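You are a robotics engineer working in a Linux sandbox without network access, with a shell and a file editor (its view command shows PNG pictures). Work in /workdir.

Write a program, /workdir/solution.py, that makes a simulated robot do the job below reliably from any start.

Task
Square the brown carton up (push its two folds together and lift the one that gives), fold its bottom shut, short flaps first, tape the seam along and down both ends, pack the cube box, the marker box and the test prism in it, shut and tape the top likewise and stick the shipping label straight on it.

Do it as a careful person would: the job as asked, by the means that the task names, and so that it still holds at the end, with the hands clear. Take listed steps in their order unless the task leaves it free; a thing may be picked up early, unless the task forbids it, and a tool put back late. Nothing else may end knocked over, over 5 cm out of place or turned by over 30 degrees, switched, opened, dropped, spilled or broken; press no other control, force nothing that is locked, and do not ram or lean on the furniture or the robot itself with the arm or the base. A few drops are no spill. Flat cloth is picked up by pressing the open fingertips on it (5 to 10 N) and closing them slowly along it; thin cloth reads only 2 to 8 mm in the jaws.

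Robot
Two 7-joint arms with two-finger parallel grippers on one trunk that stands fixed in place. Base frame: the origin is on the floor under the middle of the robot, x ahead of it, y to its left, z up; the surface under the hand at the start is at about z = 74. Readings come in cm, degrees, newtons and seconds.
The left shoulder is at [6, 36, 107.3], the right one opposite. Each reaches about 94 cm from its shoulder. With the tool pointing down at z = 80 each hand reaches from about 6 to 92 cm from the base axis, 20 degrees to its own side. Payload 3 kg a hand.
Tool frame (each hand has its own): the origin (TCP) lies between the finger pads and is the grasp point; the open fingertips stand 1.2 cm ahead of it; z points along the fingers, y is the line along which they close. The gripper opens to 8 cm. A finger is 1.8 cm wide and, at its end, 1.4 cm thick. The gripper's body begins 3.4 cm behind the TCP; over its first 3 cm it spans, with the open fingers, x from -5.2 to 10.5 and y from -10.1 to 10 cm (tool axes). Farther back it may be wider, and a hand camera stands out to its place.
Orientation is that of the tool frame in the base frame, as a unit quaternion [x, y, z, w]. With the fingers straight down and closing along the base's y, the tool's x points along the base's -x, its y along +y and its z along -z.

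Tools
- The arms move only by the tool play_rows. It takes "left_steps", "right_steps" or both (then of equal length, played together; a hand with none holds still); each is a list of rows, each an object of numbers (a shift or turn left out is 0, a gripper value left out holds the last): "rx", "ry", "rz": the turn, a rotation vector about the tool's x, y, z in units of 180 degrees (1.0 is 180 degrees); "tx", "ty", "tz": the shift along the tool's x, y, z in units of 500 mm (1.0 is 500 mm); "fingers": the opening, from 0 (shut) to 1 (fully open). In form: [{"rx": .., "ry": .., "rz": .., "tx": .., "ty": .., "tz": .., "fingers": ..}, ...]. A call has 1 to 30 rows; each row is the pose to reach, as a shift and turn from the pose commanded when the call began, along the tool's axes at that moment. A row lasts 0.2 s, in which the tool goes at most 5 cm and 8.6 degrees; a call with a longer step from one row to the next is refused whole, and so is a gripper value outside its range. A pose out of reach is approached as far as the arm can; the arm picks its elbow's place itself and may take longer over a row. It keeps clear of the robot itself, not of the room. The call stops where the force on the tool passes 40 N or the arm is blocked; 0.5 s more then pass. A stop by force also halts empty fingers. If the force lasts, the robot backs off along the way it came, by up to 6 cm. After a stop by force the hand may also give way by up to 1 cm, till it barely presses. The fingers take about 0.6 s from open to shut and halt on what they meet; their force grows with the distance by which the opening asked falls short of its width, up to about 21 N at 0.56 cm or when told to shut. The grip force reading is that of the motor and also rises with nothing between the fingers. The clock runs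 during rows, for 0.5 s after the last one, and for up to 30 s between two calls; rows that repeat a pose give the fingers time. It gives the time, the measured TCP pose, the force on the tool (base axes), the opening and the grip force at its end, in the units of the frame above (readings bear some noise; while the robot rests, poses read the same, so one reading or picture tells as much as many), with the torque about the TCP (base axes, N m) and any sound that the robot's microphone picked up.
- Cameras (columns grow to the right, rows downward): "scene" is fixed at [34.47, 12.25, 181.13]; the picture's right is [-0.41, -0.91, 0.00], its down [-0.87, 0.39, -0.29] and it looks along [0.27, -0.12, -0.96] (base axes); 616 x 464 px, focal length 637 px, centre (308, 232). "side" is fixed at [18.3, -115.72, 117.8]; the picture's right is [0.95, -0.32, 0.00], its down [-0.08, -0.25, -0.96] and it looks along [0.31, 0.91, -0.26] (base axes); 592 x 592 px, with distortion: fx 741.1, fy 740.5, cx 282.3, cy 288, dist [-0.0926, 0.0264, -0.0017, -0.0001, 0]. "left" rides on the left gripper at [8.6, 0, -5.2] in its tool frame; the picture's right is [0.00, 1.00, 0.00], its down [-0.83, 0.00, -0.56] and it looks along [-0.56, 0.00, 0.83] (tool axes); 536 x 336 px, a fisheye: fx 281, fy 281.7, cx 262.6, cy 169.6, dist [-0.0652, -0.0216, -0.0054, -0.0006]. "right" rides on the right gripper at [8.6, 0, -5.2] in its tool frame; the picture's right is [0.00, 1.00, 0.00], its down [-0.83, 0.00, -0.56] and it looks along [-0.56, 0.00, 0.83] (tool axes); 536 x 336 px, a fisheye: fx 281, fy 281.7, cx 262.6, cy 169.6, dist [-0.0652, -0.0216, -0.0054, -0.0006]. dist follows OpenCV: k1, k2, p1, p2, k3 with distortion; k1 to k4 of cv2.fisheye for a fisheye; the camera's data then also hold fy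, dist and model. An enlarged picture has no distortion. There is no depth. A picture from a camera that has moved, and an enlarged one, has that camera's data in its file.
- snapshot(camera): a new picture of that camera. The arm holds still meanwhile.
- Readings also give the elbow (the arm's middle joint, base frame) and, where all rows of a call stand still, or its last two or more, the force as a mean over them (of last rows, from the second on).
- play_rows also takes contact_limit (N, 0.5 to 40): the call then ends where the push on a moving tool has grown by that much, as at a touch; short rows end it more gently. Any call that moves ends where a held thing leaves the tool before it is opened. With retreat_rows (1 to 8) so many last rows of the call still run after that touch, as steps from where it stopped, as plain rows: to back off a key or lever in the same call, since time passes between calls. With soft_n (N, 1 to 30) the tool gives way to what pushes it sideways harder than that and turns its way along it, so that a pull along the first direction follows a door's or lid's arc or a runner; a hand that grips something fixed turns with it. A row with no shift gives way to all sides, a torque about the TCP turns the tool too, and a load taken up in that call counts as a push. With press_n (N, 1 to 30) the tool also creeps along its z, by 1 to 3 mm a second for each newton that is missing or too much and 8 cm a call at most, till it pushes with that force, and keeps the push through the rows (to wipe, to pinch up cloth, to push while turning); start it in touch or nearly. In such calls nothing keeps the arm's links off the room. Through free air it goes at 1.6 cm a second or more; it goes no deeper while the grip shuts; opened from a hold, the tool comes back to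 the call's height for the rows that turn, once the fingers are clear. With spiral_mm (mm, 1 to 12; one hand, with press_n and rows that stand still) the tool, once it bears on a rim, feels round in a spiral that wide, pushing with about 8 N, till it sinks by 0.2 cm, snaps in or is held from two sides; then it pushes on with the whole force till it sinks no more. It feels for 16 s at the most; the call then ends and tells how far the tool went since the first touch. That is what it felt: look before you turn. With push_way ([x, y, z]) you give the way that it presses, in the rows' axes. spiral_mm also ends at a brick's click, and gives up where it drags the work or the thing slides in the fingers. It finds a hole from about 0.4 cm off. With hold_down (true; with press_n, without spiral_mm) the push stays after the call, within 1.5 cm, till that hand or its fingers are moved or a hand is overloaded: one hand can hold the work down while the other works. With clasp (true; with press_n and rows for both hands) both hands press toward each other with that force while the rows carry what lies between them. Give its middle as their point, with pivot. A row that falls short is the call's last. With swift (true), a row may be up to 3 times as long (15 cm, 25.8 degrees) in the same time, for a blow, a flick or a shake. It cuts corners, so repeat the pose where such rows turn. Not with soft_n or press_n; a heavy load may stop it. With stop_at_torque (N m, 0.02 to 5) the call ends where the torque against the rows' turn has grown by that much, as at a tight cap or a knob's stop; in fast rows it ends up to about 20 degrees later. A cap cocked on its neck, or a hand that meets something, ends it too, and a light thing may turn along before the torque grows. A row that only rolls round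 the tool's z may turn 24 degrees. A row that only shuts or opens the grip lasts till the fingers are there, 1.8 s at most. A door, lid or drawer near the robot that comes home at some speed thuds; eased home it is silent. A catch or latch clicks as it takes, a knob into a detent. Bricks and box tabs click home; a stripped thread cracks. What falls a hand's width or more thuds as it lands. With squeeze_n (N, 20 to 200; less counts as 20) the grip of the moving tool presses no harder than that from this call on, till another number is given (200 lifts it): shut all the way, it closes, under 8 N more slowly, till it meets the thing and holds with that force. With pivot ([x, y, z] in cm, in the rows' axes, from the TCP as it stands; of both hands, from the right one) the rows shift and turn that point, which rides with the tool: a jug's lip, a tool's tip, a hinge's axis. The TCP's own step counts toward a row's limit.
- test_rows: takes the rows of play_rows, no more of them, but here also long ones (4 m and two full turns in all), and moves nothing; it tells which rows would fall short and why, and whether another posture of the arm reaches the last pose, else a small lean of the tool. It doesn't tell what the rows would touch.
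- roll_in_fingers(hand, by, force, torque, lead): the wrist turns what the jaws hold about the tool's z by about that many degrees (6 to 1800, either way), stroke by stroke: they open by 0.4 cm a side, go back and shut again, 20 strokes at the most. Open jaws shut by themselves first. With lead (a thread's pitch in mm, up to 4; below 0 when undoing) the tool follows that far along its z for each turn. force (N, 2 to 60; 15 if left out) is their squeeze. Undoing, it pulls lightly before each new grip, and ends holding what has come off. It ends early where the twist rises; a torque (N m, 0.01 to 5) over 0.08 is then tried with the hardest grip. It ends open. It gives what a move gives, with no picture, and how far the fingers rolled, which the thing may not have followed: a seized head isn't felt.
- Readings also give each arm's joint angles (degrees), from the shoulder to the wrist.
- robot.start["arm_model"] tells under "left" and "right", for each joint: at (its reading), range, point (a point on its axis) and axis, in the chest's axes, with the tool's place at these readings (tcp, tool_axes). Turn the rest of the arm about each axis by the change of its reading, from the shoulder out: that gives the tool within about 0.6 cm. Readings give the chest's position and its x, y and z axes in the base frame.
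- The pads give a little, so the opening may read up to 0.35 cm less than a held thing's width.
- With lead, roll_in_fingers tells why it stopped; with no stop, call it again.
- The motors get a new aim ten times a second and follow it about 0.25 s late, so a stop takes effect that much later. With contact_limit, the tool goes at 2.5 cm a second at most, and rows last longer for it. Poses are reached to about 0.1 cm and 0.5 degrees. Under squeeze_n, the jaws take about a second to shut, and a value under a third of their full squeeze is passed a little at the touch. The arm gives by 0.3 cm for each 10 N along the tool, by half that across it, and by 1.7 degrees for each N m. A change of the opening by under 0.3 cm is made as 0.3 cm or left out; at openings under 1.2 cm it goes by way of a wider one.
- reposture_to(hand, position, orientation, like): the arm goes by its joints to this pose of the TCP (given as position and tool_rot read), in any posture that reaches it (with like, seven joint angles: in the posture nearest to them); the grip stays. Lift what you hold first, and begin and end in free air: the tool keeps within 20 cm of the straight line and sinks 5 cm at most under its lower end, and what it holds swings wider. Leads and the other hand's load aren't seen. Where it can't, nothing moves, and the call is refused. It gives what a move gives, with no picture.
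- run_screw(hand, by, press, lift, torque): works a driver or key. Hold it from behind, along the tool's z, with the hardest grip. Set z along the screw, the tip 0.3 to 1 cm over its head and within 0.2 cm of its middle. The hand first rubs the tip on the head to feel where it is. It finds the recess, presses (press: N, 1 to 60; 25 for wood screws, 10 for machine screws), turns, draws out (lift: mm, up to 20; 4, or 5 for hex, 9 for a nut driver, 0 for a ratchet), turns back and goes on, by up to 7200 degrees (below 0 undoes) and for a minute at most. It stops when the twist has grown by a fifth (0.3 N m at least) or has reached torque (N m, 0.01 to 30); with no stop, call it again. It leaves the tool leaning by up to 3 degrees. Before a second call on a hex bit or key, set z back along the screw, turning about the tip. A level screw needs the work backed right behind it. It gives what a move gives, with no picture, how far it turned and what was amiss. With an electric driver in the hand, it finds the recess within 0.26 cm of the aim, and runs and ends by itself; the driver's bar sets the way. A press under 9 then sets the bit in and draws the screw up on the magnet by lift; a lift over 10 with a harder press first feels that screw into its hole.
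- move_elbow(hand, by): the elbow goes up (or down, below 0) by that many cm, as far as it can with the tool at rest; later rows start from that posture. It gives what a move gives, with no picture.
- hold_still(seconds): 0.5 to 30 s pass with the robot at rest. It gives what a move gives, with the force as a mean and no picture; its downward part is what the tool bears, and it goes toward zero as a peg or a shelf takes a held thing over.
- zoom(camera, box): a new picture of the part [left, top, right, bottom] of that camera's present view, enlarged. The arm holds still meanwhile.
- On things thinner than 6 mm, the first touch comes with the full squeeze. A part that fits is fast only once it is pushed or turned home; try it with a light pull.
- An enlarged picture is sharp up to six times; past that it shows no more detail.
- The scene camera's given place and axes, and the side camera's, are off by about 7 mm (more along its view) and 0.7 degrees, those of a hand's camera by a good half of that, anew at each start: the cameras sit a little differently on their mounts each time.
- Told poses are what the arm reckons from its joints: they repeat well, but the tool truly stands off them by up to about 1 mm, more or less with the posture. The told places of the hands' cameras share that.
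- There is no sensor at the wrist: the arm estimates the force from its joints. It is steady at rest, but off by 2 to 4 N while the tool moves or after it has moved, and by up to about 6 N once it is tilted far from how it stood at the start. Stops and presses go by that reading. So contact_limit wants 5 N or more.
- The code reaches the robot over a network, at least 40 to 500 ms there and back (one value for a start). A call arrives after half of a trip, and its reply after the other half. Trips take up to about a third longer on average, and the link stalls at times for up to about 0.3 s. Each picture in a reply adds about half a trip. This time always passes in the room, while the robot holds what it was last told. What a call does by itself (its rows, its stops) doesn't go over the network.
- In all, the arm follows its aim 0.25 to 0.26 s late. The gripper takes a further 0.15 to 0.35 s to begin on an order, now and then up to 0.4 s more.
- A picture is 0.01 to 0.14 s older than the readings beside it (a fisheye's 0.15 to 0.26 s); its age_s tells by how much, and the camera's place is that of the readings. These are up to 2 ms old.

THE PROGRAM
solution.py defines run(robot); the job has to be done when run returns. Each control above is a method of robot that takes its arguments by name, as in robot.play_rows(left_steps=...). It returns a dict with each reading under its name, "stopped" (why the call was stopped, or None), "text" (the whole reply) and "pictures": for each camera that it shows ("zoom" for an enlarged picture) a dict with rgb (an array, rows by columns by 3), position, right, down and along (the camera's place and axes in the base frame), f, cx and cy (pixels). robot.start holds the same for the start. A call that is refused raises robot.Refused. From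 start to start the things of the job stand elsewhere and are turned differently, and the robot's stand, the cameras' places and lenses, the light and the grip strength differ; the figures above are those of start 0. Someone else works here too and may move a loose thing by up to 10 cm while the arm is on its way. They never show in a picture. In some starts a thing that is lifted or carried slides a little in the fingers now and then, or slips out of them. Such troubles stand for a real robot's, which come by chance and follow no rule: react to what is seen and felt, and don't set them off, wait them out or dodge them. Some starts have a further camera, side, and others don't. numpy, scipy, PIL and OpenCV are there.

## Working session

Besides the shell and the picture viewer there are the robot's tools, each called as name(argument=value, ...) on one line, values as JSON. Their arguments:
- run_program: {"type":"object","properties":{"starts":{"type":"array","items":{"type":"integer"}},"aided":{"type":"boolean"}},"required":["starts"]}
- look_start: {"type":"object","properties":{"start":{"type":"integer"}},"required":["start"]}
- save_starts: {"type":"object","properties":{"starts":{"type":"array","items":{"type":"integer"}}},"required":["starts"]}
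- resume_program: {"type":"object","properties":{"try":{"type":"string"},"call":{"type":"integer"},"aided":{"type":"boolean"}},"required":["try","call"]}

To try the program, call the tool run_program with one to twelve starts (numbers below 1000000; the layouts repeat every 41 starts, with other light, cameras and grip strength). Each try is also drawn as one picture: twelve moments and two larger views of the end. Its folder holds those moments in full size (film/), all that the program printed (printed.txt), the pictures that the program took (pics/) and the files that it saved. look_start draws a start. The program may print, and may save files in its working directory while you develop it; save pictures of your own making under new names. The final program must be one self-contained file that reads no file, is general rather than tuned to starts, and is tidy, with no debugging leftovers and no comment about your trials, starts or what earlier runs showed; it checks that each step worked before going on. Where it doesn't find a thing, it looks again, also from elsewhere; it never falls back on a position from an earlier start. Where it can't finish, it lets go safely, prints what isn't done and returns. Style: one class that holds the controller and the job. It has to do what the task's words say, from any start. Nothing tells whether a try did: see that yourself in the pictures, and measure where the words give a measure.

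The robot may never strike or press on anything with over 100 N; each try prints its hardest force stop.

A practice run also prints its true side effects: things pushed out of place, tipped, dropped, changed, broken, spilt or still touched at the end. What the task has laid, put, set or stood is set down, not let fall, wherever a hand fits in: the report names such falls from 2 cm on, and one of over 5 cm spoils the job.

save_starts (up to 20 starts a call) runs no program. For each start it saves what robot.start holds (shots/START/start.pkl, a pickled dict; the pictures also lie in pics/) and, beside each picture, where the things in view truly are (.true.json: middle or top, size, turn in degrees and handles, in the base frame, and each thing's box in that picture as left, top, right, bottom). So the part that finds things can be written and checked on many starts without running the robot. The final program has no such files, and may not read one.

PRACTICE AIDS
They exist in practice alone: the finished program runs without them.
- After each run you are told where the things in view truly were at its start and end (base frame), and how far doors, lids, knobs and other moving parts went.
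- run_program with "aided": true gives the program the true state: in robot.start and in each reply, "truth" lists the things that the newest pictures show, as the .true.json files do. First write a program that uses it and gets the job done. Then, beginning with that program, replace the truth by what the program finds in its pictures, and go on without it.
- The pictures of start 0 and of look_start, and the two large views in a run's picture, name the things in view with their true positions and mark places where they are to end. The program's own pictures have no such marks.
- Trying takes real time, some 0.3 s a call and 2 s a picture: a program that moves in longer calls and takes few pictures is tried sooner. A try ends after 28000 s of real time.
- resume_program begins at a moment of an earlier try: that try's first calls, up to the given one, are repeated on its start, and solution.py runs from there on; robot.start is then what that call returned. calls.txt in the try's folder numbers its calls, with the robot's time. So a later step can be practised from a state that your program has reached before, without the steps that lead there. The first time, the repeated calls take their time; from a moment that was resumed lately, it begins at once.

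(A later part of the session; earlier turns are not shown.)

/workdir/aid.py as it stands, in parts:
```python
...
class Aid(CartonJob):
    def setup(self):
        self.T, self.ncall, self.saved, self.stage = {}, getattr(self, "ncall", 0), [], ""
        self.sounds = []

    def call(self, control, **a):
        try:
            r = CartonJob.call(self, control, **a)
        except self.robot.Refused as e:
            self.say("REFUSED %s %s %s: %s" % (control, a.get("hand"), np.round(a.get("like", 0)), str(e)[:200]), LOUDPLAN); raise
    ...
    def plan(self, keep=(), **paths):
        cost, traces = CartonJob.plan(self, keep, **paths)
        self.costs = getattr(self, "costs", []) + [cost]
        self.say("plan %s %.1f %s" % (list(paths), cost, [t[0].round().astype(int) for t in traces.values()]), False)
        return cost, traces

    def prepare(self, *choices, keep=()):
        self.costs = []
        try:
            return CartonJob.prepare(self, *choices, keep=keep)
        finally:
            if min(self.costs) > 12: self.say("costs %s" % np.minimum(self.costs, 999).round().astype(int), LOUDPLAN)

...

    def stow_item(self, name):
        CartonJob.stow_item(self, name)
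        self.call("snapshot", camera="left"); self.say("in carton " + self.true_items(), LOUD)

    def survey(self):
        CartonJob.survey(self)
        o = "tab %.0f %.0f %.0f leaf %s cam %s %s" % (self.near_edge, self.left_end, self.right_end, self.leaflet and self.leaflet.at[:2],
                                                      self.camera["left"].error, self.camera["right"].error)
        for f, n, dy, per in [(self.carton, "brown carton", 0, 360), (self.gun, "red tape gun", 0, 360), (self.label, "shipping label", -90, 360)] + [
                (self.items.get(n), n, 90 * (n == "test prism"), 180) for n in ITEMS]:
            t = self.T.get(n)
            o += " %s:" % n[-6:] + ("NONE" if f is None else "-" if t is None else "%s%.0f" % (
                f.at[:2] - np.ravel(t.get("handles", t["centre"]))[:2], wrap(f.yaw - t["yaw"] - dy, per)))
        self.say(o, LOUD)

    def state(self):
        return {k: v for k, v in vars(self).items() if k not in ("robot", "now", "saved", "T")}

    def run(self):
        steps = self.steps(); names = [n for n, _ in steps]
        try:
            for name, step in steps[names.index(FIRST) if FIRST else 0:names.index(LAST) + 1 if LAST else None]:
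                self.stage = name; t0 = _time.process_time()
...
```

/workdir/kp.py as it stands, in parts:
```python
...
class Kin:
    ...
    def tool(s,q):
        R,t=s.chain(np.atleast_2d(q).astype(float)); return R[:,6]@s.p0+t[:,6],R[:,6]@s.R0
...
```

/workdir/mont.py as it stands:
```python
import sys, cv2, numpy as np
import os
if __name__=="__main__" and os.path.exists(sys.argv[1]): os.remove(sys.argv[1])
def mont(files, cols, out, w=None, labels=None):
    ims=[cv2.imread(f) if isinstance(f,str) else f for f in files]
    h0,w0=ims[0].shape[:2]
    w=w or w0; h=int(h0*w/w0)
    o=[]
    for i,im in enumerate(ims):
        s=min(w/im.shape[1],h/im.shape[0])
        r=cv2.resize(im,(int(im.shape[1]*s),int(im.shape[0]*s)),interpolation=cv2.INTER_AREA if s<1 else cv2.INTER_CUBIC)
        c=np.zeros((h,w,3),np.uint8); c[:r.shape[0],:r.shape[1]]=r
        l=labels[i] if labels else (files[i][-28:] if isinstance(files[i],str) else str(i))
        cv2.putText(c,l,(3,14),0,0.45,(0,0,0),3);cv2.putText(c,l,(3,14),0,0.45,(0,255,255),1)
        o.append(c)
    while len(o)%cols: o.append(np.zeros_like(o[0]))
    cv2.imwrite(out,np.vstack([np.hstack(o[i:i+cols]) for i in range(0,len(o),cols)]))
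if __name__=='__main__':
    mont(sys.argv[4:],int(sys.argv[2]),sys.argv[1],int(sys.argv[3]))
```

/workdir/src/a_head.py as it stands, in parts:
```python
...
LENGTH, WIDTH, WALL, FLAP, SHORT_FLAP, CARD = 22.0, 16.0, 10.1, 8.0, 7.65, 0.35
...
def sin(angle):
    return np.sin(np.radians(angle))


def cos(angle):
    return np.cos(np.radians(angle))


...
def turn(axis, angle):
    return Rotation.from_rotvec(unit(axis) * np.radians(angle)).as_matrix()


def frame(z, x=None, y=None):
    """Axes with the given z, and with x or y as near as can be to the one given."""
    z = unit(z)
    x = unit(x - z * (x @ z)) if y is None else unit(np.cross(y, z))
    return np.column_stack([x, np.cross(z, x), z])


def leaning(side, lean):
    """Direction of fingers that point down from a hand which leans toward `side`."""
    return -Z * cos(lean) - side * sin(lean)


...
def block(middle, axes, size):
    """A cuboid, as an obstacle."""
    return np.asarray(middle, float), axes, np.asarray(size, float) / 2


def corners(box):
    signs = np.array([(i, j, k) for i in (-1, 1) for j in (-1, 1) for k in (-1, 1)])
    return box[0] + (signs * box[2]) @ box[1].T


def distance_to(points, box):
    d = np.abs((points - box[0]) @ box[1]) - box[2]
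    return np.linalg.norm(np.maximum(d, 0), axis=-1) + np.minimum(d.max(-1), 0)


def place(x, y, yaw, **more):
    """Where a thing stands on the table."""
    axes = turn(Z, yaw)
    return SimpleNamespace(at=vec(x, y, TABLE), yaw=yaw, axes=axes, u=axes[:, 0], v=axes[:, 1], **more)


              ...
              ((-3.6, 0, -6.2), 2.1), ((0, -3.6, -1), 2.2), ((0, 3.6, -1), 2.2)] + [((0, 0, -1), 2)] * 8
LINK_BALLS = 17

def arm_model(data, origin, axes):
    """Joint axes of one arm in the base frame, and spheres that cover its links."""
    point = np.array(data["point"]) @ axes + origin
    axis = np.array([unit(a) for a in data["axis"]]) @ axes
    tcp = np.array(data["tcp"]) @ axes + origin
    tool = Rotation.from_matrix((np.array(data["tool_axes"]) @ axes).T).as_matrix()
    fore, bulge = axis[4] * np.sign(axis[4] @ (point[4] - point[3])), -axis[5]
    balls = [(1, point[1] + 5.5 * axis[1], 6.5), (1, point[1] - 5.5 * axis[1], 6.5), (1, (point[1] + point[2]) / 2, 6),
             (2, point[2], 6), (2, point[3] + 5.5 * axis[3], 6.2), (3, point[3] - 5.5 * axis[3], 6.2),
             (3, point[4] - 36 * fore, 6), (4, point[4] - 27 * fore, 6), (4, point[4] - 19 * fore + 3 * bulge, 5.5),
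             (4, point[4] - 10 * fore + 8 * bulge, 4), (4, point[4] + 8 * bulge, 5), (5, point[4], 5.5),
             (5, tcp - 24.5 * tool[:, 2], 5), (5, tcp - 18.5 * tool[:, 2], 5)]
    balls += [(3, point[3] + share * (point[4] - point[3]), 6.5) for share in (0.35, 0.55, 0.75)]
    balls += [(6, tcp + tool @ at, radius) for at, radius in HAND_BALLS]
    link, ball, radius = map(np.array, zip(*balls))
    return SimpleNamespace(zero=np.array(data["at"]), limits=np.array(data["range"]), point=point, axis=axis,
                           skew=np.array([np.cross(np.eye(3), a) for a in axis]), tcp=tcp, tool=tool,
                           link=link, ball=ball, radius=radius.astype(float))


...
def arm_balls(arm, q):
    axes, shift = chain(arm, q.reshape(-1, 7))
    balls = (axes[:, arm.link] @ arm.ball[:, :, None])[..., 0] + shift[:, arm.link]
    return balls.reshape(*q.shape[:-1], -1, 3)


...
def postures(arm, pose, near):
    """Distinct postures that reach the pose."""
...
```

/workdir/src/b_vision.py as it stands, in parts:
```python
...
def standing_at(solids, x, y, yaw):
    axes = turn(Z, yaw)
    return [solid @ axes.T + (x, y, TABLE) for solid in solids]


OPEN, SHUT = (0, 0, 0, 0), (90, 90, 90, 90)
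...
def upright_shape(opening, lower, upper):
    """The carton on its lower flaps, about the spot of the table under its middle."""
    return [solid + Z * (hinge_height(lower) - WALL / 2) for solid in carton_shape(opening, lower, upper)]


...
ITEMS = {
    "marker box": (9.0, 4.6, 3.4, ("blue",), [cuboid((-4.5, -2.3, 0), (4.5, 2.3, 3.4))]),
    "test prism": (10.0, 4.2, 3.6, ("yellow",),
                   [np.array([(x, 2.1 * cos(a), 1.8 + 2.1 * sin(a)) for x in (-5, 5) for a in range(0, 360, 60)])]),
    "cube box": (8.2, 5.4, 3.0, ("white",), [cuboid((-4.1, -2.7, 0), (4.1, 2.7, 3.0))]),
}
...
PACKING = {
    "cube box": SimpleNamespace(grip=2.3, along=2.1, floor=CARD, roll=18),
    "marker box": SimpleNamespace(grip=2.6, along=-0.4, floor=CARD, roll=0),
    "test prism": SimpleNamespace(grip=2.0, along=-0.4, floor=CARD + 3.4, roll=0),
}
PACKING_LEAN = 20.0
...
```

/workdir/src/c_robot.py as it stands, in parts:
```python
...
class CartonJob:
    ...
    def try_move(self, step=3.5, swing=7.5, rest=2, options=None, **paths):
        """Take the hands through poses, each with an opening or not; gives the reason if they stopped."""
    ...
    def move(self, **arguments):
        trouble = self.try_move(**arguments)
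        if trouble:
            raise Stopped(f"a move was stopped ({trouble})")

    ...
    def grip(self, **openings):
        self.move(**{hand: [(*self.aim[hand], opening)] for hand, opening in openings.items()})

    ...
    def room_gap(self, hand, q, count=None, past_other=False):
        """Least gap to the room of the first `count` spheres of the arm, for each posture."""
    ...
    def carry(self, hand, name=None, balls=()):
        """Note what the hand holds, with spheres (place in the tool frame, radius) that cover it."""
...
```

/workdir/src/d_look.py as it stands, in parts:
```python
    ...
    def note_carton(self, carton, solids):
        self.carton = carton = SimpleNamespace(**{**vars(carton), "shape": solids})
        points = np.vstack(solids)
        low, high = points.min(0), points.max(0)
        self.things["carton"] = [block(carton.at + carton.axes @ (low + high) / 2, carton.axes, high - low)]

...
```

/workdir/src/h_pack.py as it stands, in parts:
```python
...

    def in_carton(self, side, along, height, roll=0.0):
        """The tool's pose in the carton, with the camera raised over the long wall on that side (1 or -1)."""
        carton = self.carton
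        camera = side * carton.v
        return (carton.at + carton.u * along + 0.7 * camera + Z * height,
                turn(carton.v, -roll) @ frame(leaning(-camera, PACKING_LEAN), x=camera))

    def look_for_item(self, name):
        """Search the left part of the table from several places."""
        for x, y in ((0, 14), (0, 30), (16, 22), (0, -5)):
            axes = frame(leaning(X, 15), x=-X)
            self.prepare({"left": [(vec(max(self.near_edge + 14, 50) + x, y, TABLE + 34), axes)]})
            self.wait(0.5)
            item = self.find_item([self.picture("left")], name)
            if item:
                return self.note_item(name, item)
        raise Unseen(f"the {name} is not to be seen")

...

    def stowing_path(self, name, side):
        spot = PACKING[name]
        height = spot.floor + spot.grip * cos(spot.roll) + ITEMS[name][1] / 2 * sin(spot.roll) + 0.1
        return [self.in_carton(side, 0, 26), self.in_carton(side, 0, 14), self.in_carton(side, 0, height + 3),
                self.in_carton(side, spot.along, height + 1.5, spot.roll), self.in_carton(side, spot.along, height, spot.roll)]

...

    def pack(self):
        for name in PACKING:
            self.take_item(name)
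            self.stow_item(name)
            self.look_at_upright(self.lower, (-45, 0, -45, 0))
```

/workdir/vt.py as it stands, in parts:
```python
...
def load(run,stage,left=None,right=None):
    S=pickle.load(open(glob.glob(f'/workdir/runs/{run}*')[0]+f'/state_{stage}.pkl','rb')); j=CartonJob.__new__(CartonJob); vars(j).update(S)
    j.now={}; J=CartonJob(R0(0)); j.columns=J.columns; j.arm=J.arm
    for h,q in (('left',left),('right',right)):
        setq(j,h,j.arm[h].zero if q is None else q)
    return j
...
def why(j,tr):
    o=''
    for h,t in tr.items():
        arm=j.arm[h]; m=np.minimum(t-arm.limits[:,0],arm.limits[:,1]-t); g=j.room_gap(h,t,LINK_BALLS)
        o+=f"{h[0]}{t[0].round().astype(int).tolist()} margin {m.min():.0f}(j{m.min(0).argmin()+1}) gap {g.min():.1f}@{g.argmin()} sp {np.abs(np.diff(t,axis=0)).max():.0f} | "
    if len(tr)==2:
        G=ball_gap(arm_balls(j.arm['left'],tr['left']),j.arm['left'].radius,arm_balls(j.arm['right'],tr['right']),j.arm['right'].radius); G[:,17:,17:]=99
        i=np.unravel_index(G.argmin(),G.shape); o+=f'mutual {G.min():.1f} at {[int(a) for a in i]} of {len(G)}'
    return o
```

View /workdir/v/a.png

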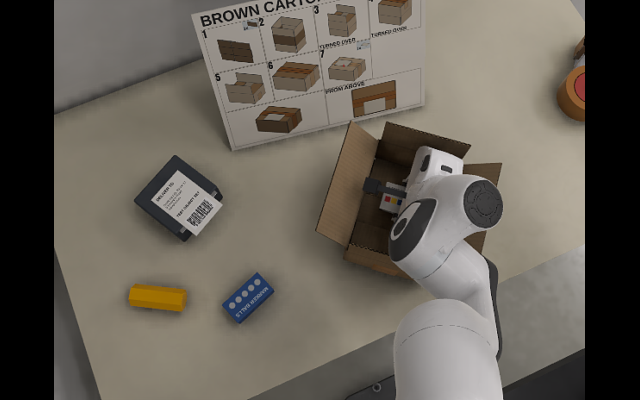

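```bash
cd /workdir; cat > t1.py <<'EOF'
from vt import *
j=load('057_start0','splay2',left=[69,48,-24,96,-8,31,-68],right=[14,-45,-14,147,-4,72,-54])
def boxes(c,solids):
    out=[]
    for s in standing_at(solids,*c.at[:2],c.yaw):
        E=np.array([s[4]-s[0],s[2]-s[0],s[1]-s[0]]); out.append(block(s.mean(0),frame(E[2],x=E[0]),np.linalg.norm(E,axis=1)))
    return out
arm=j.arm['left']
for (x,y,yaw) in ((54,-13,-40),(64,-13,-40),(48,-13,-40),(54,-13,-20),(54,-13,-68)):
  j.carton=place(x,y,yaw); B=boxes(j.carton,upright_shape(90,SHUT,(-45,0,-45,0))[2::3])
  j.things={'carton':B}
  for side in (1,-1):
    o=f'{x} {y} {yaw} side {side}: '
    for along,roll,h in ((-2.1,-18,3.4),(-1,-8,3),(0,0,3),(1.6,13,3)):
        q=postures(arm,j.in_carton(side,along,h,roll),arm.zero); m=np.minimum(q-arm.limits[:,0],arm.limits[:,1]-q).min(1); q=q[m>12]
        b=arm_balls(arm,q)[:,:14]; g=np.min([distance_to(b,x_)-arm.radius[:14] for x_ in B],0).min(1); g=np.minimum(g,j.room_gap('left',q,14)+0)
        i=g.argmax(); o+=f' | roll {roll} {g[i]:.1f} {q[i].round().astype(int).tolist()}'
    print(o)
EOF
OMP_NUM_THREADS=1 python t1.py
```

```text
54 -13 -40 side 1:  | roll -18 3.0 [14, 76, 60, 71, -71, 94, -56] | roll -8 1.2 [5, 85, 74, 79, -92, 95, -48] | roll 0 0.0 [4, 81, 69, 84, -92, 85, -43] | roll 13 -1.1 [6, 69, 56, 90, -90, 65, -33]
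54 -13 -40 side -1:  | roll -18 3.0 [84, 87, -76, 75, 92, 103, 63] | roll -8 3.6 [88, 85, -75, 83, 96, 93, 57] | roll 0 2.2 [87, 74, -62, 87, 88, 76, 52] | roll 13 -0.0 [-94, -67, 126, 92, 92, 59, 42]Traceback (most recent call last):
  File "/workdir/t1.py", line 16, in <module>
    b=arm_balls(arm,q)[:,:14]; g=np.min([distance_to(b,x_)-arm.radius[:14] for x_ in B],0).min(1); g=np.minimum(g,j.room_gap('left',q,14)+0)
      ~~~~~~~~~^^^^^^^
  File "job", line 185, in arm_balls
ValueError: cannot reshape array of size 0 into shape (0,newaxis,3)
```

```bash
cd /workdir; cat > t1.py <<'EOF'
from vt import *
j=load('057_start0','splay2',left=[69,48,-24,96,-8,31,-68],right=[14,-45,-14,147,-4,72,-54])
def boxes(c,solids):
    out=[]
    for s in standing_at(solids,*c.at[:2],c.yaw):
        E=np.array([s[4]-s[0],s[2]-s[0],s[1]-s[0]]); out.append(block(s.mean(0),frame(E[2],x=E[0]),np.linalg.norm(E,axis=1)))
    return out
arm=j.arm['left']
def pose(c,side,along,h,roll,th,lean):
    cam=turn(Z,th)@(side*c.v); 
    return c.at+c.u*along+.7*cam+Z*h, turn(cam*side,-roll)@frame(leaning(-cam,lean),x=cam)
for (x,y,yaw) in ((54,-13,-40),(63,-13,-40),(54,-13,-55)):
  c=j.carton=place(x,y,yaw); B=boxes(j.carton,upright_shape(90,SHUT,(-45,0,-45,0))[2::3])
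  j.things={'carton':B}
  for side in (1,-1):
   for th in (-25,0,25):
    o=f'{x} {y} {yaw} side {side} th {th}: '
    for along,roll,h in ((-2.1,-18,3.4),(-.6,-5,3.3),(0,0,3.3),(1.6,13,3.3)):
        q=postures(arm,pose(c,side,along,h,roll,th,20),arm.zero); m=np.minimum(q-arm.limits[:,0],arm.limits[:,1]-q).min(1); q=q[m>10]
        if not len(q): o+=' | none'; continue
        b=arm_balls(arm,q); b=np.stack([b[:,11]+(b[:,10]-b[:,11])*f for f in (0,.4,.8,1.15)],1)
        g=np.min([distance_to(b,x_)-5.3 for x_ in B],0).min(1); g=np.minimum(g,j.room_gap('left',q,14)+0)
        i=g.argmax(); o+=f' | r{roll} {g[i]:.1f} j2={q[i,1]:.0f} ({g[np.abs(q[:,1])<60].max(initial=-9):.1f})'
    print(o)
EOF
OMP_NUM_THREADS=1 python t1.py
```

```text
54 -13 -40 side 1 th -25:  | r-18 0.4 j2=79 (0.3) | r-5 -0.1 j2=77 (-0.3) | r0 -0.5 j2=73 (-0.6) | r13 -1.8 j2=64 (-1.9)
54 -13 -40 side 1 th 0:  | r-18 2.5 j2=88 (2.5) | r-5 0.5 j2=82 (0.1) | r0 -0.1 j2=80 (-0.4) | r13 -1.4 j2=68 (-1.5)
54 -13 -40 side 1 th 25:  | r-18 1.2 j2=-76 (1.2) | r-5 2.3 j2=54 (2.3) | r0 1.3 j2=53 (1.3) | r13 -1.1 j2=75 (-1.5)
54 -13 -40 side -1 th -25:  | r-18 1.2 j2=87 (1.2) | r-5 3.4 j2=87 (3.4) | r0 4.1 j2=83 (4.0) | r13 2.4 j2=-74 (2.2)
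54 -13 -40 side -1 th 0:  | r-18 3.0 j2=87 (3.0) | r-5 3.3 j2=79 (2.9) | r0 2.5 j2=74 (2.2) | r13 0.2 j2=-67 (0.2)
54 -13 -40 side -1 th 25:  | r-18 2.1 j2=50 (2.1) | r-5 1.5 j2=-74 (1.3) | r0 0.7 j2=-67 (0.6) | r13 -1.5 j2=-63 (-1.5)
63 -13 -40 side 1 th -25:  | r-18 0.1 j2=85 (-9.0) | r-5 -0.9 j2=79 (-1.5) | r0 -1.1 j2=78 (-1.5) | r13 -2.2 j2=74 (-2.2)
63 -13 -40 side 1 th 0:  | r-18 1.7 j2=88 (-9.0) | r-5 0.0 j2=69 (-9.0) | r0 -0.9 j2=66 (-9.0) | r13 -2.0 j2=74 (-2.4)
63 -13 -40 side 1 th 25:  | none | r-5 2.3 j2=77 (-9.0) | r0 1.3 j2=70 (-9.0) | r13 -1.5 j2=73 (-9.0)
63 -13 -40 side -1 th -25:  | none | r-5 3.4 j2=88 (-9.0) | r0 3.8 j2=87 (-9.0) | r13 1.8 j2=-82 (-9.0)
63 -13 -40 side -1 th 0:  | r-18 3.0 j2=-89 (-9.0) | r-5 2.8 j2=-84 (-9.0) | r0 2.0 j2=83 (-9.0) | r13 -0.2 j2=-77 (-1.0)
63 -13 -40 side -1 th 25:  | r-18 2.1 j2=65 (-9.0) | r-5 1.1 j2=82 (0.4) | r0 0.3 j2=81 (-0.2) | r13 -1.8 j2=-74 (-2.1)
54 -13 -55 side 1 th -25:  | r-18 0.2 j2=73 (0.1) | r-5 -0.8 j2=72 (-0.9) | r0 -1.1 j2=71 (-1.2) | r13 -2.2 j2=63 (-2.2)
54 -13 -55 side 1 th 0:  | r-18 2.5 j2=66 (2.1) | r-5 0.1 j2=49 (0.1) | r0 -0.8 j2=48 (-0.8) | r13 -2.0 j2=63 (-2.0)
54 -13 -55 side 1 th 25:  | r-18 1.2 j2=61 (1.2) | r-5 2.3 j2=56 (2.3) | r0 1.3 j2=53 (1.3) | r13 -1.5 j2=50 (-1.5)
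54 -13 -55 side -1 th -25:  | r-18 1.2 j2=86 (1.2) | r-5 3.4 j2=-89 (3.4) | r0 4.1 j2=-86 (4.1) | r13 2.8 j2=78 (2.8)
54 -13 -55 side -1 th 0:  | r-18 3.0 j2=88 (3.0) | r-5 3.9 j2=84 (3.8) | r0 3.5 j2=80 (3.1) | r13 1.4 j2=69 (1.2)
54 -13 -55 side -1 th 25:  | r-18 2.1 j2=83 (2.1) | r-5 2.5 j2=-77 (2.2) | r0 1.7 j2=72 (1.6) | r13 -0.3 j2=-65 (-0.3)
```

```bash
cd /workdir; python - <<'EOF'
p='src/a_head.py'; s=open(p).read()
s=s.replace("""(4, point[4] + 8 * bulge, 5), (5, point[4], 5.5),
             (5, tcp - 24.5 * tool[:, 2], 5), (5, tcp - 18.5 * tool[:, 2], 5)]""","""(4, point[4] + 8.5 * bulge, 5.3), (5, point[4], 5.4),
             (5, tcp - 24.5 * tool[:, 2], 5), (5, tcp - 18.5 * tool[:, 2], 5), (4, point[4] + 4.3 * bulge, 5.4)]""")
s=s.replace("LINK_BALLS = 17","LINK_BALLS = 18")
s=s.replace('''def corners(box):''','''def slab(points):
    """The cuboid with these eight corners, which come in the order that corners() gives."""
    edges = points[[4, 2, 1]] - points[0]
    return block(points.mean(0), frame(edges[2], x=edges[0]), np.linalg.norm(edges, axis=1))


def corners(box):''')
open(p,'w').write(s)
p='aid.py'; s=open(p).read()
s=s.replace('''        self.sounds = []''','''        self.sounds = []
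        for arm in self.arm.values():
            if len(arm.link) == 36:
                arm.link, arm.radius = np.insert(arm.link, 14, 4), np.insert(arm.radius, 14, 5.4)
                arm.ball = np.insert(arm.ball, 14, arm.point[4] - 4.3 * arm.axis[5], axis=0)
                arm.ball[10], arm.radius[10] = arm.point[4] - 8.5 * arm.axis[5], 5.3''')
open(p,'w').write(s)
p='vt.py'; s=open(p).read()
s=s.replace("G[:,17:,17:]","G[:,LINK_BALLS:,LINK_BALLS:]")
open(p,'w').write(s)
p='src/b_vision.py'; s=open(p).read()
s=s.replace("along=2.1, floor=CARD, roll=18","along=-2.1, floor=CARD, roll=18").replace("along=-0.4","along=0.4")
open(p,'w').write(s)
p='src/h_pack.py'; s=open(p).read()
a=s.index("    def in_carton"); b=s.index("    def look_for_item")
s=s[:a]+'''    def in_carton(self, along, height, roll=0.0):
        """The tool's pose in the carton: the camera over the near long wall, the wrist clear of the short flap.

        A roll swings the fingers toward the near end.
        """
        carton = self.carton
        away = turn(Z, -12) @ carton.v
        return (carton.at + carton.u * along - 0.7 * carton.v + Z * height,
                turn(away, roll) @ frame(leaning(away, PACKING_LEAN), x=-away))

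'''+s[b:]
a=s.index("    def stowing_path"); b=s.index("    def pack(")
s=s[:a]+'''    def stow_item(self, name):
        """Set the held item down in the carton; one that goes to the end is then pushed on, to make room for the fingers."""
        spot, carton = PACKING[name], self.carton
        height = spot.floor + spot.grip * cos(spot.roll) + ITEMS[name][1] / 2 * sin(spot.roll) + 0.2
        path = [self.in_carton(0, 26), self.in_carton(0, 14), self.in_carton(0, height + 3),
                self.in_carton(spot.along, height + 1.5, spot.roll), self.in_carton(spot.along, height, spot.roll)]
        push = [self.in_carton(0, 6.5), self.in_carton(1.7, 6, -13), self.in_carton(1.7, 3.5, -13), self.in_carton(0.4, 3.4)]
        self.things["carton"] = [slab(solid) for solid in standing_at(carton.shape[::3] + carton.shape[2::3], *carton.at[:2], carton.yaw)]
        self.prepare({"left": path + push * (spot.roll > 0)})
        self.move(step=0.5, swing=3, options={"contact_limit": 15}, left=path[1:-1])
        self.try_move(step=0.3, options={"contact_limit": 8}, left=path[-1:])
        self.grip(left=ITEMS[name][1] + 0.9)
        self.carry("left")
        self.move(step=1, swing=4, left=path[:1:-1])
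        if spot.roll:
            self.move(step=1, swing=4, left=[(*pose, 0) for pose in push[:2]])
            self.try_move(step=0.4, options={"contact_limit": 8}, left=push[2:3])
            self.move(step=0.4, swing=2, left=[(*push[3], 2)] + [(*push[3], opening) for opening in range(3, 9)])
            self.grip(left=6)
        self.move(step=2, left=path[1::-1])

'''+s[b:]
open(p,'w').write(s)
EOF
cat > t1.py <<'EOF'
from vt import *
j=load('057_start0','splay2',right=[14,-45,-14,147,-4,72,-54]); print(len(j.arm['left'].link))
class Done(Exception): pass
def prep(p):
    c,t=j.plan(**p); print(round(c,1),why(j,t),j.room_gap('left',t['left'],LINK_BALLS)); raise Done
j.prepare=prep
for x in (48,54,60,64):
  for name in list(PACKING)[:2]:
    j.note_carton(place(x,-13,-40),j.carton.shape); j.things.pop('leaflet',0)
    try: j.stow_item(name)
    except Done: pass
EOF
OMP_NUM_THREADS=1 python t1.py;  ./mk first=pack last=tape2 from=057_start0:splay2 plans
```

```text
37
6.9 l[95, 41, -65, 96, 56, 80, 54] margin 36(j2) gap 1.8@8 sp 8 |  [14.39 14.18 14.16 11.61  8.73  6.31  4.47  2.42  1.77  4.06  6.24  5.06  3.9   1.78  2.8   3.9 ]
1.9 l[86, 31, -49, 97, 45, 73, 59] margin 46(j2) gap 3.5@7 sp 4 |  [16.74 16.64 15.02 11.61  8.58  5.71  4.64  3.48]
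7.7 l[86, 51, -66, 83, 63, 89, 52] margin 27(j2) gap 1.6@13 sp 8 |  [16.49 16.45 15.03 11.61  8.73  6.29  4.47  2.42  1.77  4.06  6.22  5.    3.78  1.6   2.7   3.84]
2.0 l[80, 43, -54, 84, 53, 82, 56] margin 37(j2) gap 3.5@7 sp 4 |  [16.18 16.15 15.02 11.61  8.58  5.76  4.67  3.49]
9.6 l[72, 57, -61, 66, 64, 93, 55] margin 19(j2) gap 1.3@13 sp 14 |  [15.44 15.5  15.02 11.61  8.73  6.06  4.47  2.43  1.77  4.06  5.99  4.75  3.48  1.25  2.38  3.54]
2.4 l[69, 53, -55, 67, 59, 90, 56] margin 28(j2) gap 3.3@7 sp 3 |  [15.23 15.28 15.02 11.61  8.58  5.62  4.49  3.29]
283.7 l[49, 53, -27, 51, 40, 88, 64] margin 17(j2) gap 0.2@13 sp 17 |  [13.56 13.63 13.65 11.61  8.73  5.44  4.47  3.86  3.91  4.06  5.21  3.88  2.53  0.21  1.43  2.69]
3.0 l[60, 62, -56, 49, 64, 96, 59] margin 20(j2) gap 3.0@7 sp 4 |  [14.39 14.53 14.59 11.61  8.58  5.4   4.22  2.97]
resume 057_start0 call 219
```

resume_program(try="057_start0", call=219, aided=true)

```text
start 0: the program ran to its end; ended at 1057 s after 173 calls; force stops 0; side effects: none; picture: runs/059_start0/film.png
truly, at the start (base frame, cm): brown carton middle [59.2, -11.2, 74.2], turned -86.0 degrees; cube box middle [45.8, 42.3, 75.5], turned -3.0 degrees; brown carton inside top [54.8, -11.6, 82.3], turned -86.0 degrees; marker box middle [51.3, 20.2, 75.7], turned 110.0 degrees; test prism middle [58.3, 35.9, 75.8], turned 150.0 degrees; shipping label middle [71.8, 23.9, 81.5], turned -61.0 degrees; brown carton left bottom flap middle [50.3, -8.9, 74.8], turned to 0.0 degrees (shut 90.0, open 0.0); brown carton front bottom flap middle [50.1, -11.9, 74.2], turned to 0.0 degrees (shut 90.0, open 0.0); brown carton left wall middle [59.0, -8.2, 74.8], turned to 2.0 degrees (shut 90.0, open 0.0); brown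 carton back bottom flap middle [51.3, -27.9, 75.1], turned to 0.0 degrees (shut 90.0, open 0.0); brown carton back wall middle [60.4, -27.2, 75.1], turned to 178.0 degrees (shut 90.0, open 0.0); brown carton right bottom flap middle [51.9, -30.8, 74.5], turned to -0.0 degrees (shut 90.0, open 0.0); brown carton right wall middle [60.7, -30.2, 74.5], turned to 2.0 degrees (shut 90.0, open 0.0); brown carton left top flap middle [67.7, -7.6, 74.8], turned to 0.0 degrees (shut 90.0, open 0.0); brown carton front top flap middle [68.3, -10.5, 74.2], turned to 0.0 degrees (shut 90.0, open 0.0); brown carton back top flap middle [69.5, -26.5, 75.1], turned to 0.0 degrees (shut 90.0, open 0.0)
truly, at the end (base frame, cm): brown carton middle [61.0, -9.8, 79.2], turned -69.0 degrees; cube box middle [51.0, -5.5, 76.2], turned 11.0 degrees; marker box middle [53.0, -12.7, 76.2], turned -170.0 degrees; test prism middle [52.7, -12.3, 79.7], turned 100.0 degrees; shipping label middle [71.8, 23.9, 81.5], turned -61.0 degrees; brown carton left top flap middle [50.9, -6.0, 83.9], turned to 89.9 degrees (shut 90.0, open 0.0); brown carton right top flap middle [55.9, -19.4, 83.9], turned to 89.9 degrees (shut 90.0, open 0.0); brown carton back top flap middle [49.5, -14.2, 84.3], turned to 90.1 degrees (shut 90.0, open 0.0); brown carton left wall middle [49.4, -2.2, 79.2], turned to 89.7 degrees (shut 90.0, open 0.0); brown carton front top flap middle [57.2, -11.2, 84.3], turned to 90.2 degrees (shut 90.0, open 0.0); brown carton back wall middle [45.7, -15.6, 79.2], turned to 90.3 degrees (shut 90.0, open 0.0); brown carton right wall middle [57.3, -23.2, 79.2], turned to 89.7 degrees (shut 90.0, open 0.0); brown carton left bottom flap middle [50.9, -6.0, 74.5], turned to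 89.7 degrees (shut 90.0, open 0.0)
truly, parts that move: brown carton left bottom flap turns from 90 (shut) to 0 (open) degrees: 0 at the start, 0 to 89.8 on the way, 89.7 at the end; brown carton front bottom flap turns from 90 (shut) to 0 (open) degrees: 0 at the start, 0 to 90.1 on the way, 90 at the end; brown carton left wall turns from 90 (shut) to 0 (open) degrees: 2 at the start, 2 to 89.7 on the way, 89.7 at the end; brown carton back bottom flap turns from 90 (shut) to 0 (open) degrees: 0 at the start, 0 to 90 on the way, 90 at the end; brown carton back wall turns from 90 (shut) to 0 (open) degrees: 178 at the start, 90.3 to 178 on the way, 90.3 at the end; brown carton right bottom flap turns from 90 (shut) to 0 (open) degrees: -0 at the start, -0 to 89.8 on the way, 89.7 at the end; brown carton right wall turns from 90 (shut) to 0 (open) degrees: 2 at the start, 2 to 89.7 on the way, 89.7 at the end; brown carton left top flap turns from 90 (shut) to 0 (open) degrees: 0 at the start, 0 to 139.2 on the way, 89.9 at the end
item cube box [45.8 42.6] y176 s0.94 true ([45.8, 42.3, 75.5], -3.0)
in carton cube[-7.3  0.3  2.2] y80 t0 mark[-23.9  23.    1.7] y-29 t0 test[-28.8  39.5   1.8] y11 t0
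saw [ 54.4 -12.9] y-41.4 o90.7 f[-43.  -1. -45.  -0.] s0.88 | C[59.7, -6.8, 79.2] y-41 t90 I[54.4, -13.0, 74.8] w[89.7] b-,-,-,- t-44,-2,-45,-0 
item marker box [51.6 20.4] y110 s0.93 true ([51.3, 20.2, 75.7], 110.0)
in carton cube[-7.4  0.2  2.2] y80 t0 mark[ 0.3 -0.4  2.2] y78 t3 test[-29.3  39.2   1.8] y11 t0
saw [ 54.5 -12.9] y-41.3 o90.8 f[-43.  -1. -45.  -1.] s0.87 | C[59.8, -6.9, 79.2] y-41 t90 I[54.5, -13.1, 74.8] w[89.7] b-,-,-,- t-44,-2,-45,-0 
item test prism [58.2 36. ] y60 s0.91 true ([58.3, 35.9, 75.8], 150.0)
in carton cube[-7.5  0.2  2.2] y80 t0 mark[ 0.2 -0.5  2.2] y78 t3 test[ 0.2 -0.9  5.8] y-12 t3
saw [ 54.5 -12.9] y-41.3 o90.9 f[-43.  -1. -45.  -1.] s0.87 | C[59.8, -6.9, 79.2] y-41 t90 I[54.5, -13.1, 74.8] w[89.7] b-,-,-,- t-44,-2,-45,-0 
== pack call 284 t 735 cpu 2
! 291 stopped in row 28 (right hand): the held thing left the tool; the commanded pose is now the measured one 
saw [ 55.3 -13.3] y-43.0 o91.2 f[-43.  90. -44.  -1.] s0.93 | C[60.8, -7.5, 79.2] y-42 t90 I[55.3, -13.5, 74.8] w[89.7] b-,-,-,- t-44,88,-45,-0 
saw [ 54.1 -12.6] y-42.2 o91.0 f[-43.  90. -44.  90.] s0.92 | C[59.5, -6.6, 79.2] y-42 t90 I[54.0, -12.7, 74.8] w[89.7] b-,-,-,- t-44,88,-45,84 
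== short2 call 315 t 827 cpu 1
saw [ 54.5 -12.1] y-42.5 o90.8 f[42. 88. 45. 88.] s0.96 | C[59.8, -6.3, 79.2] y-42 t90 I[54.4, -12.4, 74.8] w[89.7] b-,-,-,- t43,88,42,87 
== long2 call 328 t 868 cpu 2
saw [ 53.  -12.5] y-69.7 o90.4 f[44. 89. 38. 89.] s0.94 | C[60.7, -9.8, 79.2] y-70 t90 I[53.0, -12.7, 74.8] w[89.7] b-,-,-,90 t37,88,42,86 
== swivel2 call 340 t 895 cpu 1
costs [18]
! 360 stopped in row 13 (right hand): the force on the tool changed by as much as was asked; the commanded pose now lies on the row's line, as far along as the tool got heard: rip
saw [ 53.4 -12.5] y-69.6 o90.7 f[89. 90. 93. 91.] s0.85 | C[61.0, -9.8, 79.2] y-69 t90 I[53.4, -12.7, 74.8] w[89.7] b-,-,-,90 t90,90,90,90 
== tape2 call 392 t 1056 cpu 3
```

```bash
cd /workdir; grep -v '^## plan' runs/059_start0/log.txt | awk '$1>=355 && $1<=375' | sed 's/q\[[^]]*\]//g' | cut -c1-150; python - <<'EOF'
import cv2,glob
from mont import mont
fs=sorted(glob.glob('runs/059_start0/pics/*.png'))[-2:]
im=cv2.imread('start0/pics/000_side.png')
L=sorted(glob.glob('runs/059_start0/film/*.png'))[-1]
mont(fs+[cv2.imread(L)[0:330,120:520]],3,'v/a.png',520)
EOF
```

```text
355 play t940 l[49.9 -3.7 86.7] F[ 0.9  0.9 10. ] g4.98  r[ 60.1 -32.4 109.2] F[ 1.5  3.3 -0.3] g2.20 
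356 play t942 l[49.9 -3.7 85.8] F[-1.8  1.  13. ] g4.88  r[ 60.1 -32.4 109.2] F[ 1.5  3.3 -0.3] g2.20 
357 play t946 l[49.9 -3.7 85.8] F[-1.8  1.  13. ] g4.90  r[ 63.1 -40.1  88.9] F[2.1 4.2 1. ] g2.20 
358 play t951 l[49.9 -3.7 85.8] F[-1.8  0.8 13. ] g4.92  r[ 62.3 -38.4  96.6] F[ 2.5  4.8 -0.8] g2.20  !None ['heard: rip, snap, rip, rip']
359 play t958 l[49.9 -3.7 85.8] F[-1.7  0.8 13. ] g4.92  r[ 57.9 -26.4 105. ] F[ 2.3  2.  -0.1] g2.20 
360 play t961 l[49.9 -3.7 85.8] F[-1.5  0.1  3.1] g5.05  r[ 57.9 -26.4 103.9] F[1.8 2.6 2.8] g2.20  !stopped in row 13 (right hand): the force on the 
361 play t962 l[49.9 -3.7 85.8] F[-1.8  3.5 13.8] g5.04  r[ 57.9 -26.4 103.9] F[1.8 2.8 2. ] g2.20 
362 play t968 l[49.9 -3.7 85.8] F[-1.5  3.5 13.6] g5.04  r[ 54.  -16.3 103.9] F[3.  1.6 9.3] g2.20  !None ['heard: rip, rip, rip']
363 play t974 l[59.7  0.4 90.9] F[-0.1  1.9 -0.5] g0.00  r[ 54.1 -16.3 103.9] F[2.1 3.1 8.8] g2.20 
364 play t977 l[56.7 -2.5 87.9] F[ 0.5  1.9 -0.6] g0.00  r[ 54.  -16.3 103.9] F[1.8 2.9 9.3] g2.20 
365 play t980 l[56.8 -2.5 86.2] F[-1.6  2.6 12.7] g0.00  r[ 54.  -16.2 103.9] F[2.1 3.  8.9] g2.20 
366 play t985 l[56.8 -2.5 86.2] F[-1.6  2.5 12.4] g0.00  r[ 50.7  -7.4 103.9] F[3.2 1.2 9.9] g2.20  !None ['heard: rip, rip, rip']
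367 play t991 l[56.8 -2.5 86.2] F[-0.9  1.3 12.5] g0.00  r[ 44.8   8.1 100.3] F[1.7 4.2 2.8] g2.20 
368 play t996 l[56.8 -2.5 86.2] F[ 0.3  0.7 11.3] g0.00  r[42.4 14.7 92.3] F[2.4 1.9 2.5] g2.22  !None ['heard: rip']
369 play t1000 l[56.8 -2.6 86.2] F[ 1.3 -0.6 11. ] g0.00  r[42.6 14.3 87. ] F[0.9 6.  1.9] g2.24  !None ['heard: rip, snap, rip']
370 play t1006 l[56.8 -2.6 86.2] F[ 0.1  0.  10.8] g0.00  r[45.7  5.9 97.2] F[ 2.4  4.2 -0.1] g2.24 
371 play t1007 l[56.8 -2.6 86.2] F[ 0.2  0.2 10.7] g0.00  r[45.7  5.9 97.2] F[ 2.4  4.2 -0. ] g2.24 
372 play t1010 l[56.8 -2.6 86.2] F[ 0.4  0.2 10.6] g0.00  r[ 45.1   7.7 109. ] F[ 1.8  3.  -0.1] g2.20  !None ['heard: snap']
373 play t1013 l[62.3 -0.3 98.8] F[-1.1  1.8 -1.5] g0.00  r[ 45.1   7.8 108.9] F[ 2.1  2.9 -0.1] g2.20 
374 repo t1016 l[62.3 -0.4 98.8] F[-0.6  1.8 -1.4] g0.00  r[ 31.7  13.8 104.9] F[4.  3.9 1. ] g2.20 
375 repo t1017 l[62.3 -0.4 98.8] F[ 0.   0.9 -1.5] g0.00  r[ 21.9  14.9 107.5] F[4.3 4.5 1.2] g2.20 
```

```bash
cd /workdir; ls; wc -l src/*.py
```

```text
__pycache__
aid.py
dev.py
ex0.py
ex1.py
ex2.py
fl.py
gn.py
kp.py
ks.py
lay.py
lib.py
mk
mont.py
old
ortho.py
pics
plan.py
runs
shots
slow.py
solution.py
sq.py
src
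start0
su.py
t1.py
v
vt.py
  242 src/a_head.py
  239 src/b_vision.py
  276 src/c_robot.py
  330 src/d_look.py
  248 src/e_square.py
  125 src/f_fold.py
  176 src/g_tape.py
   87 src/h_pack.py
   16 src/y_run.py
 1739 total
```

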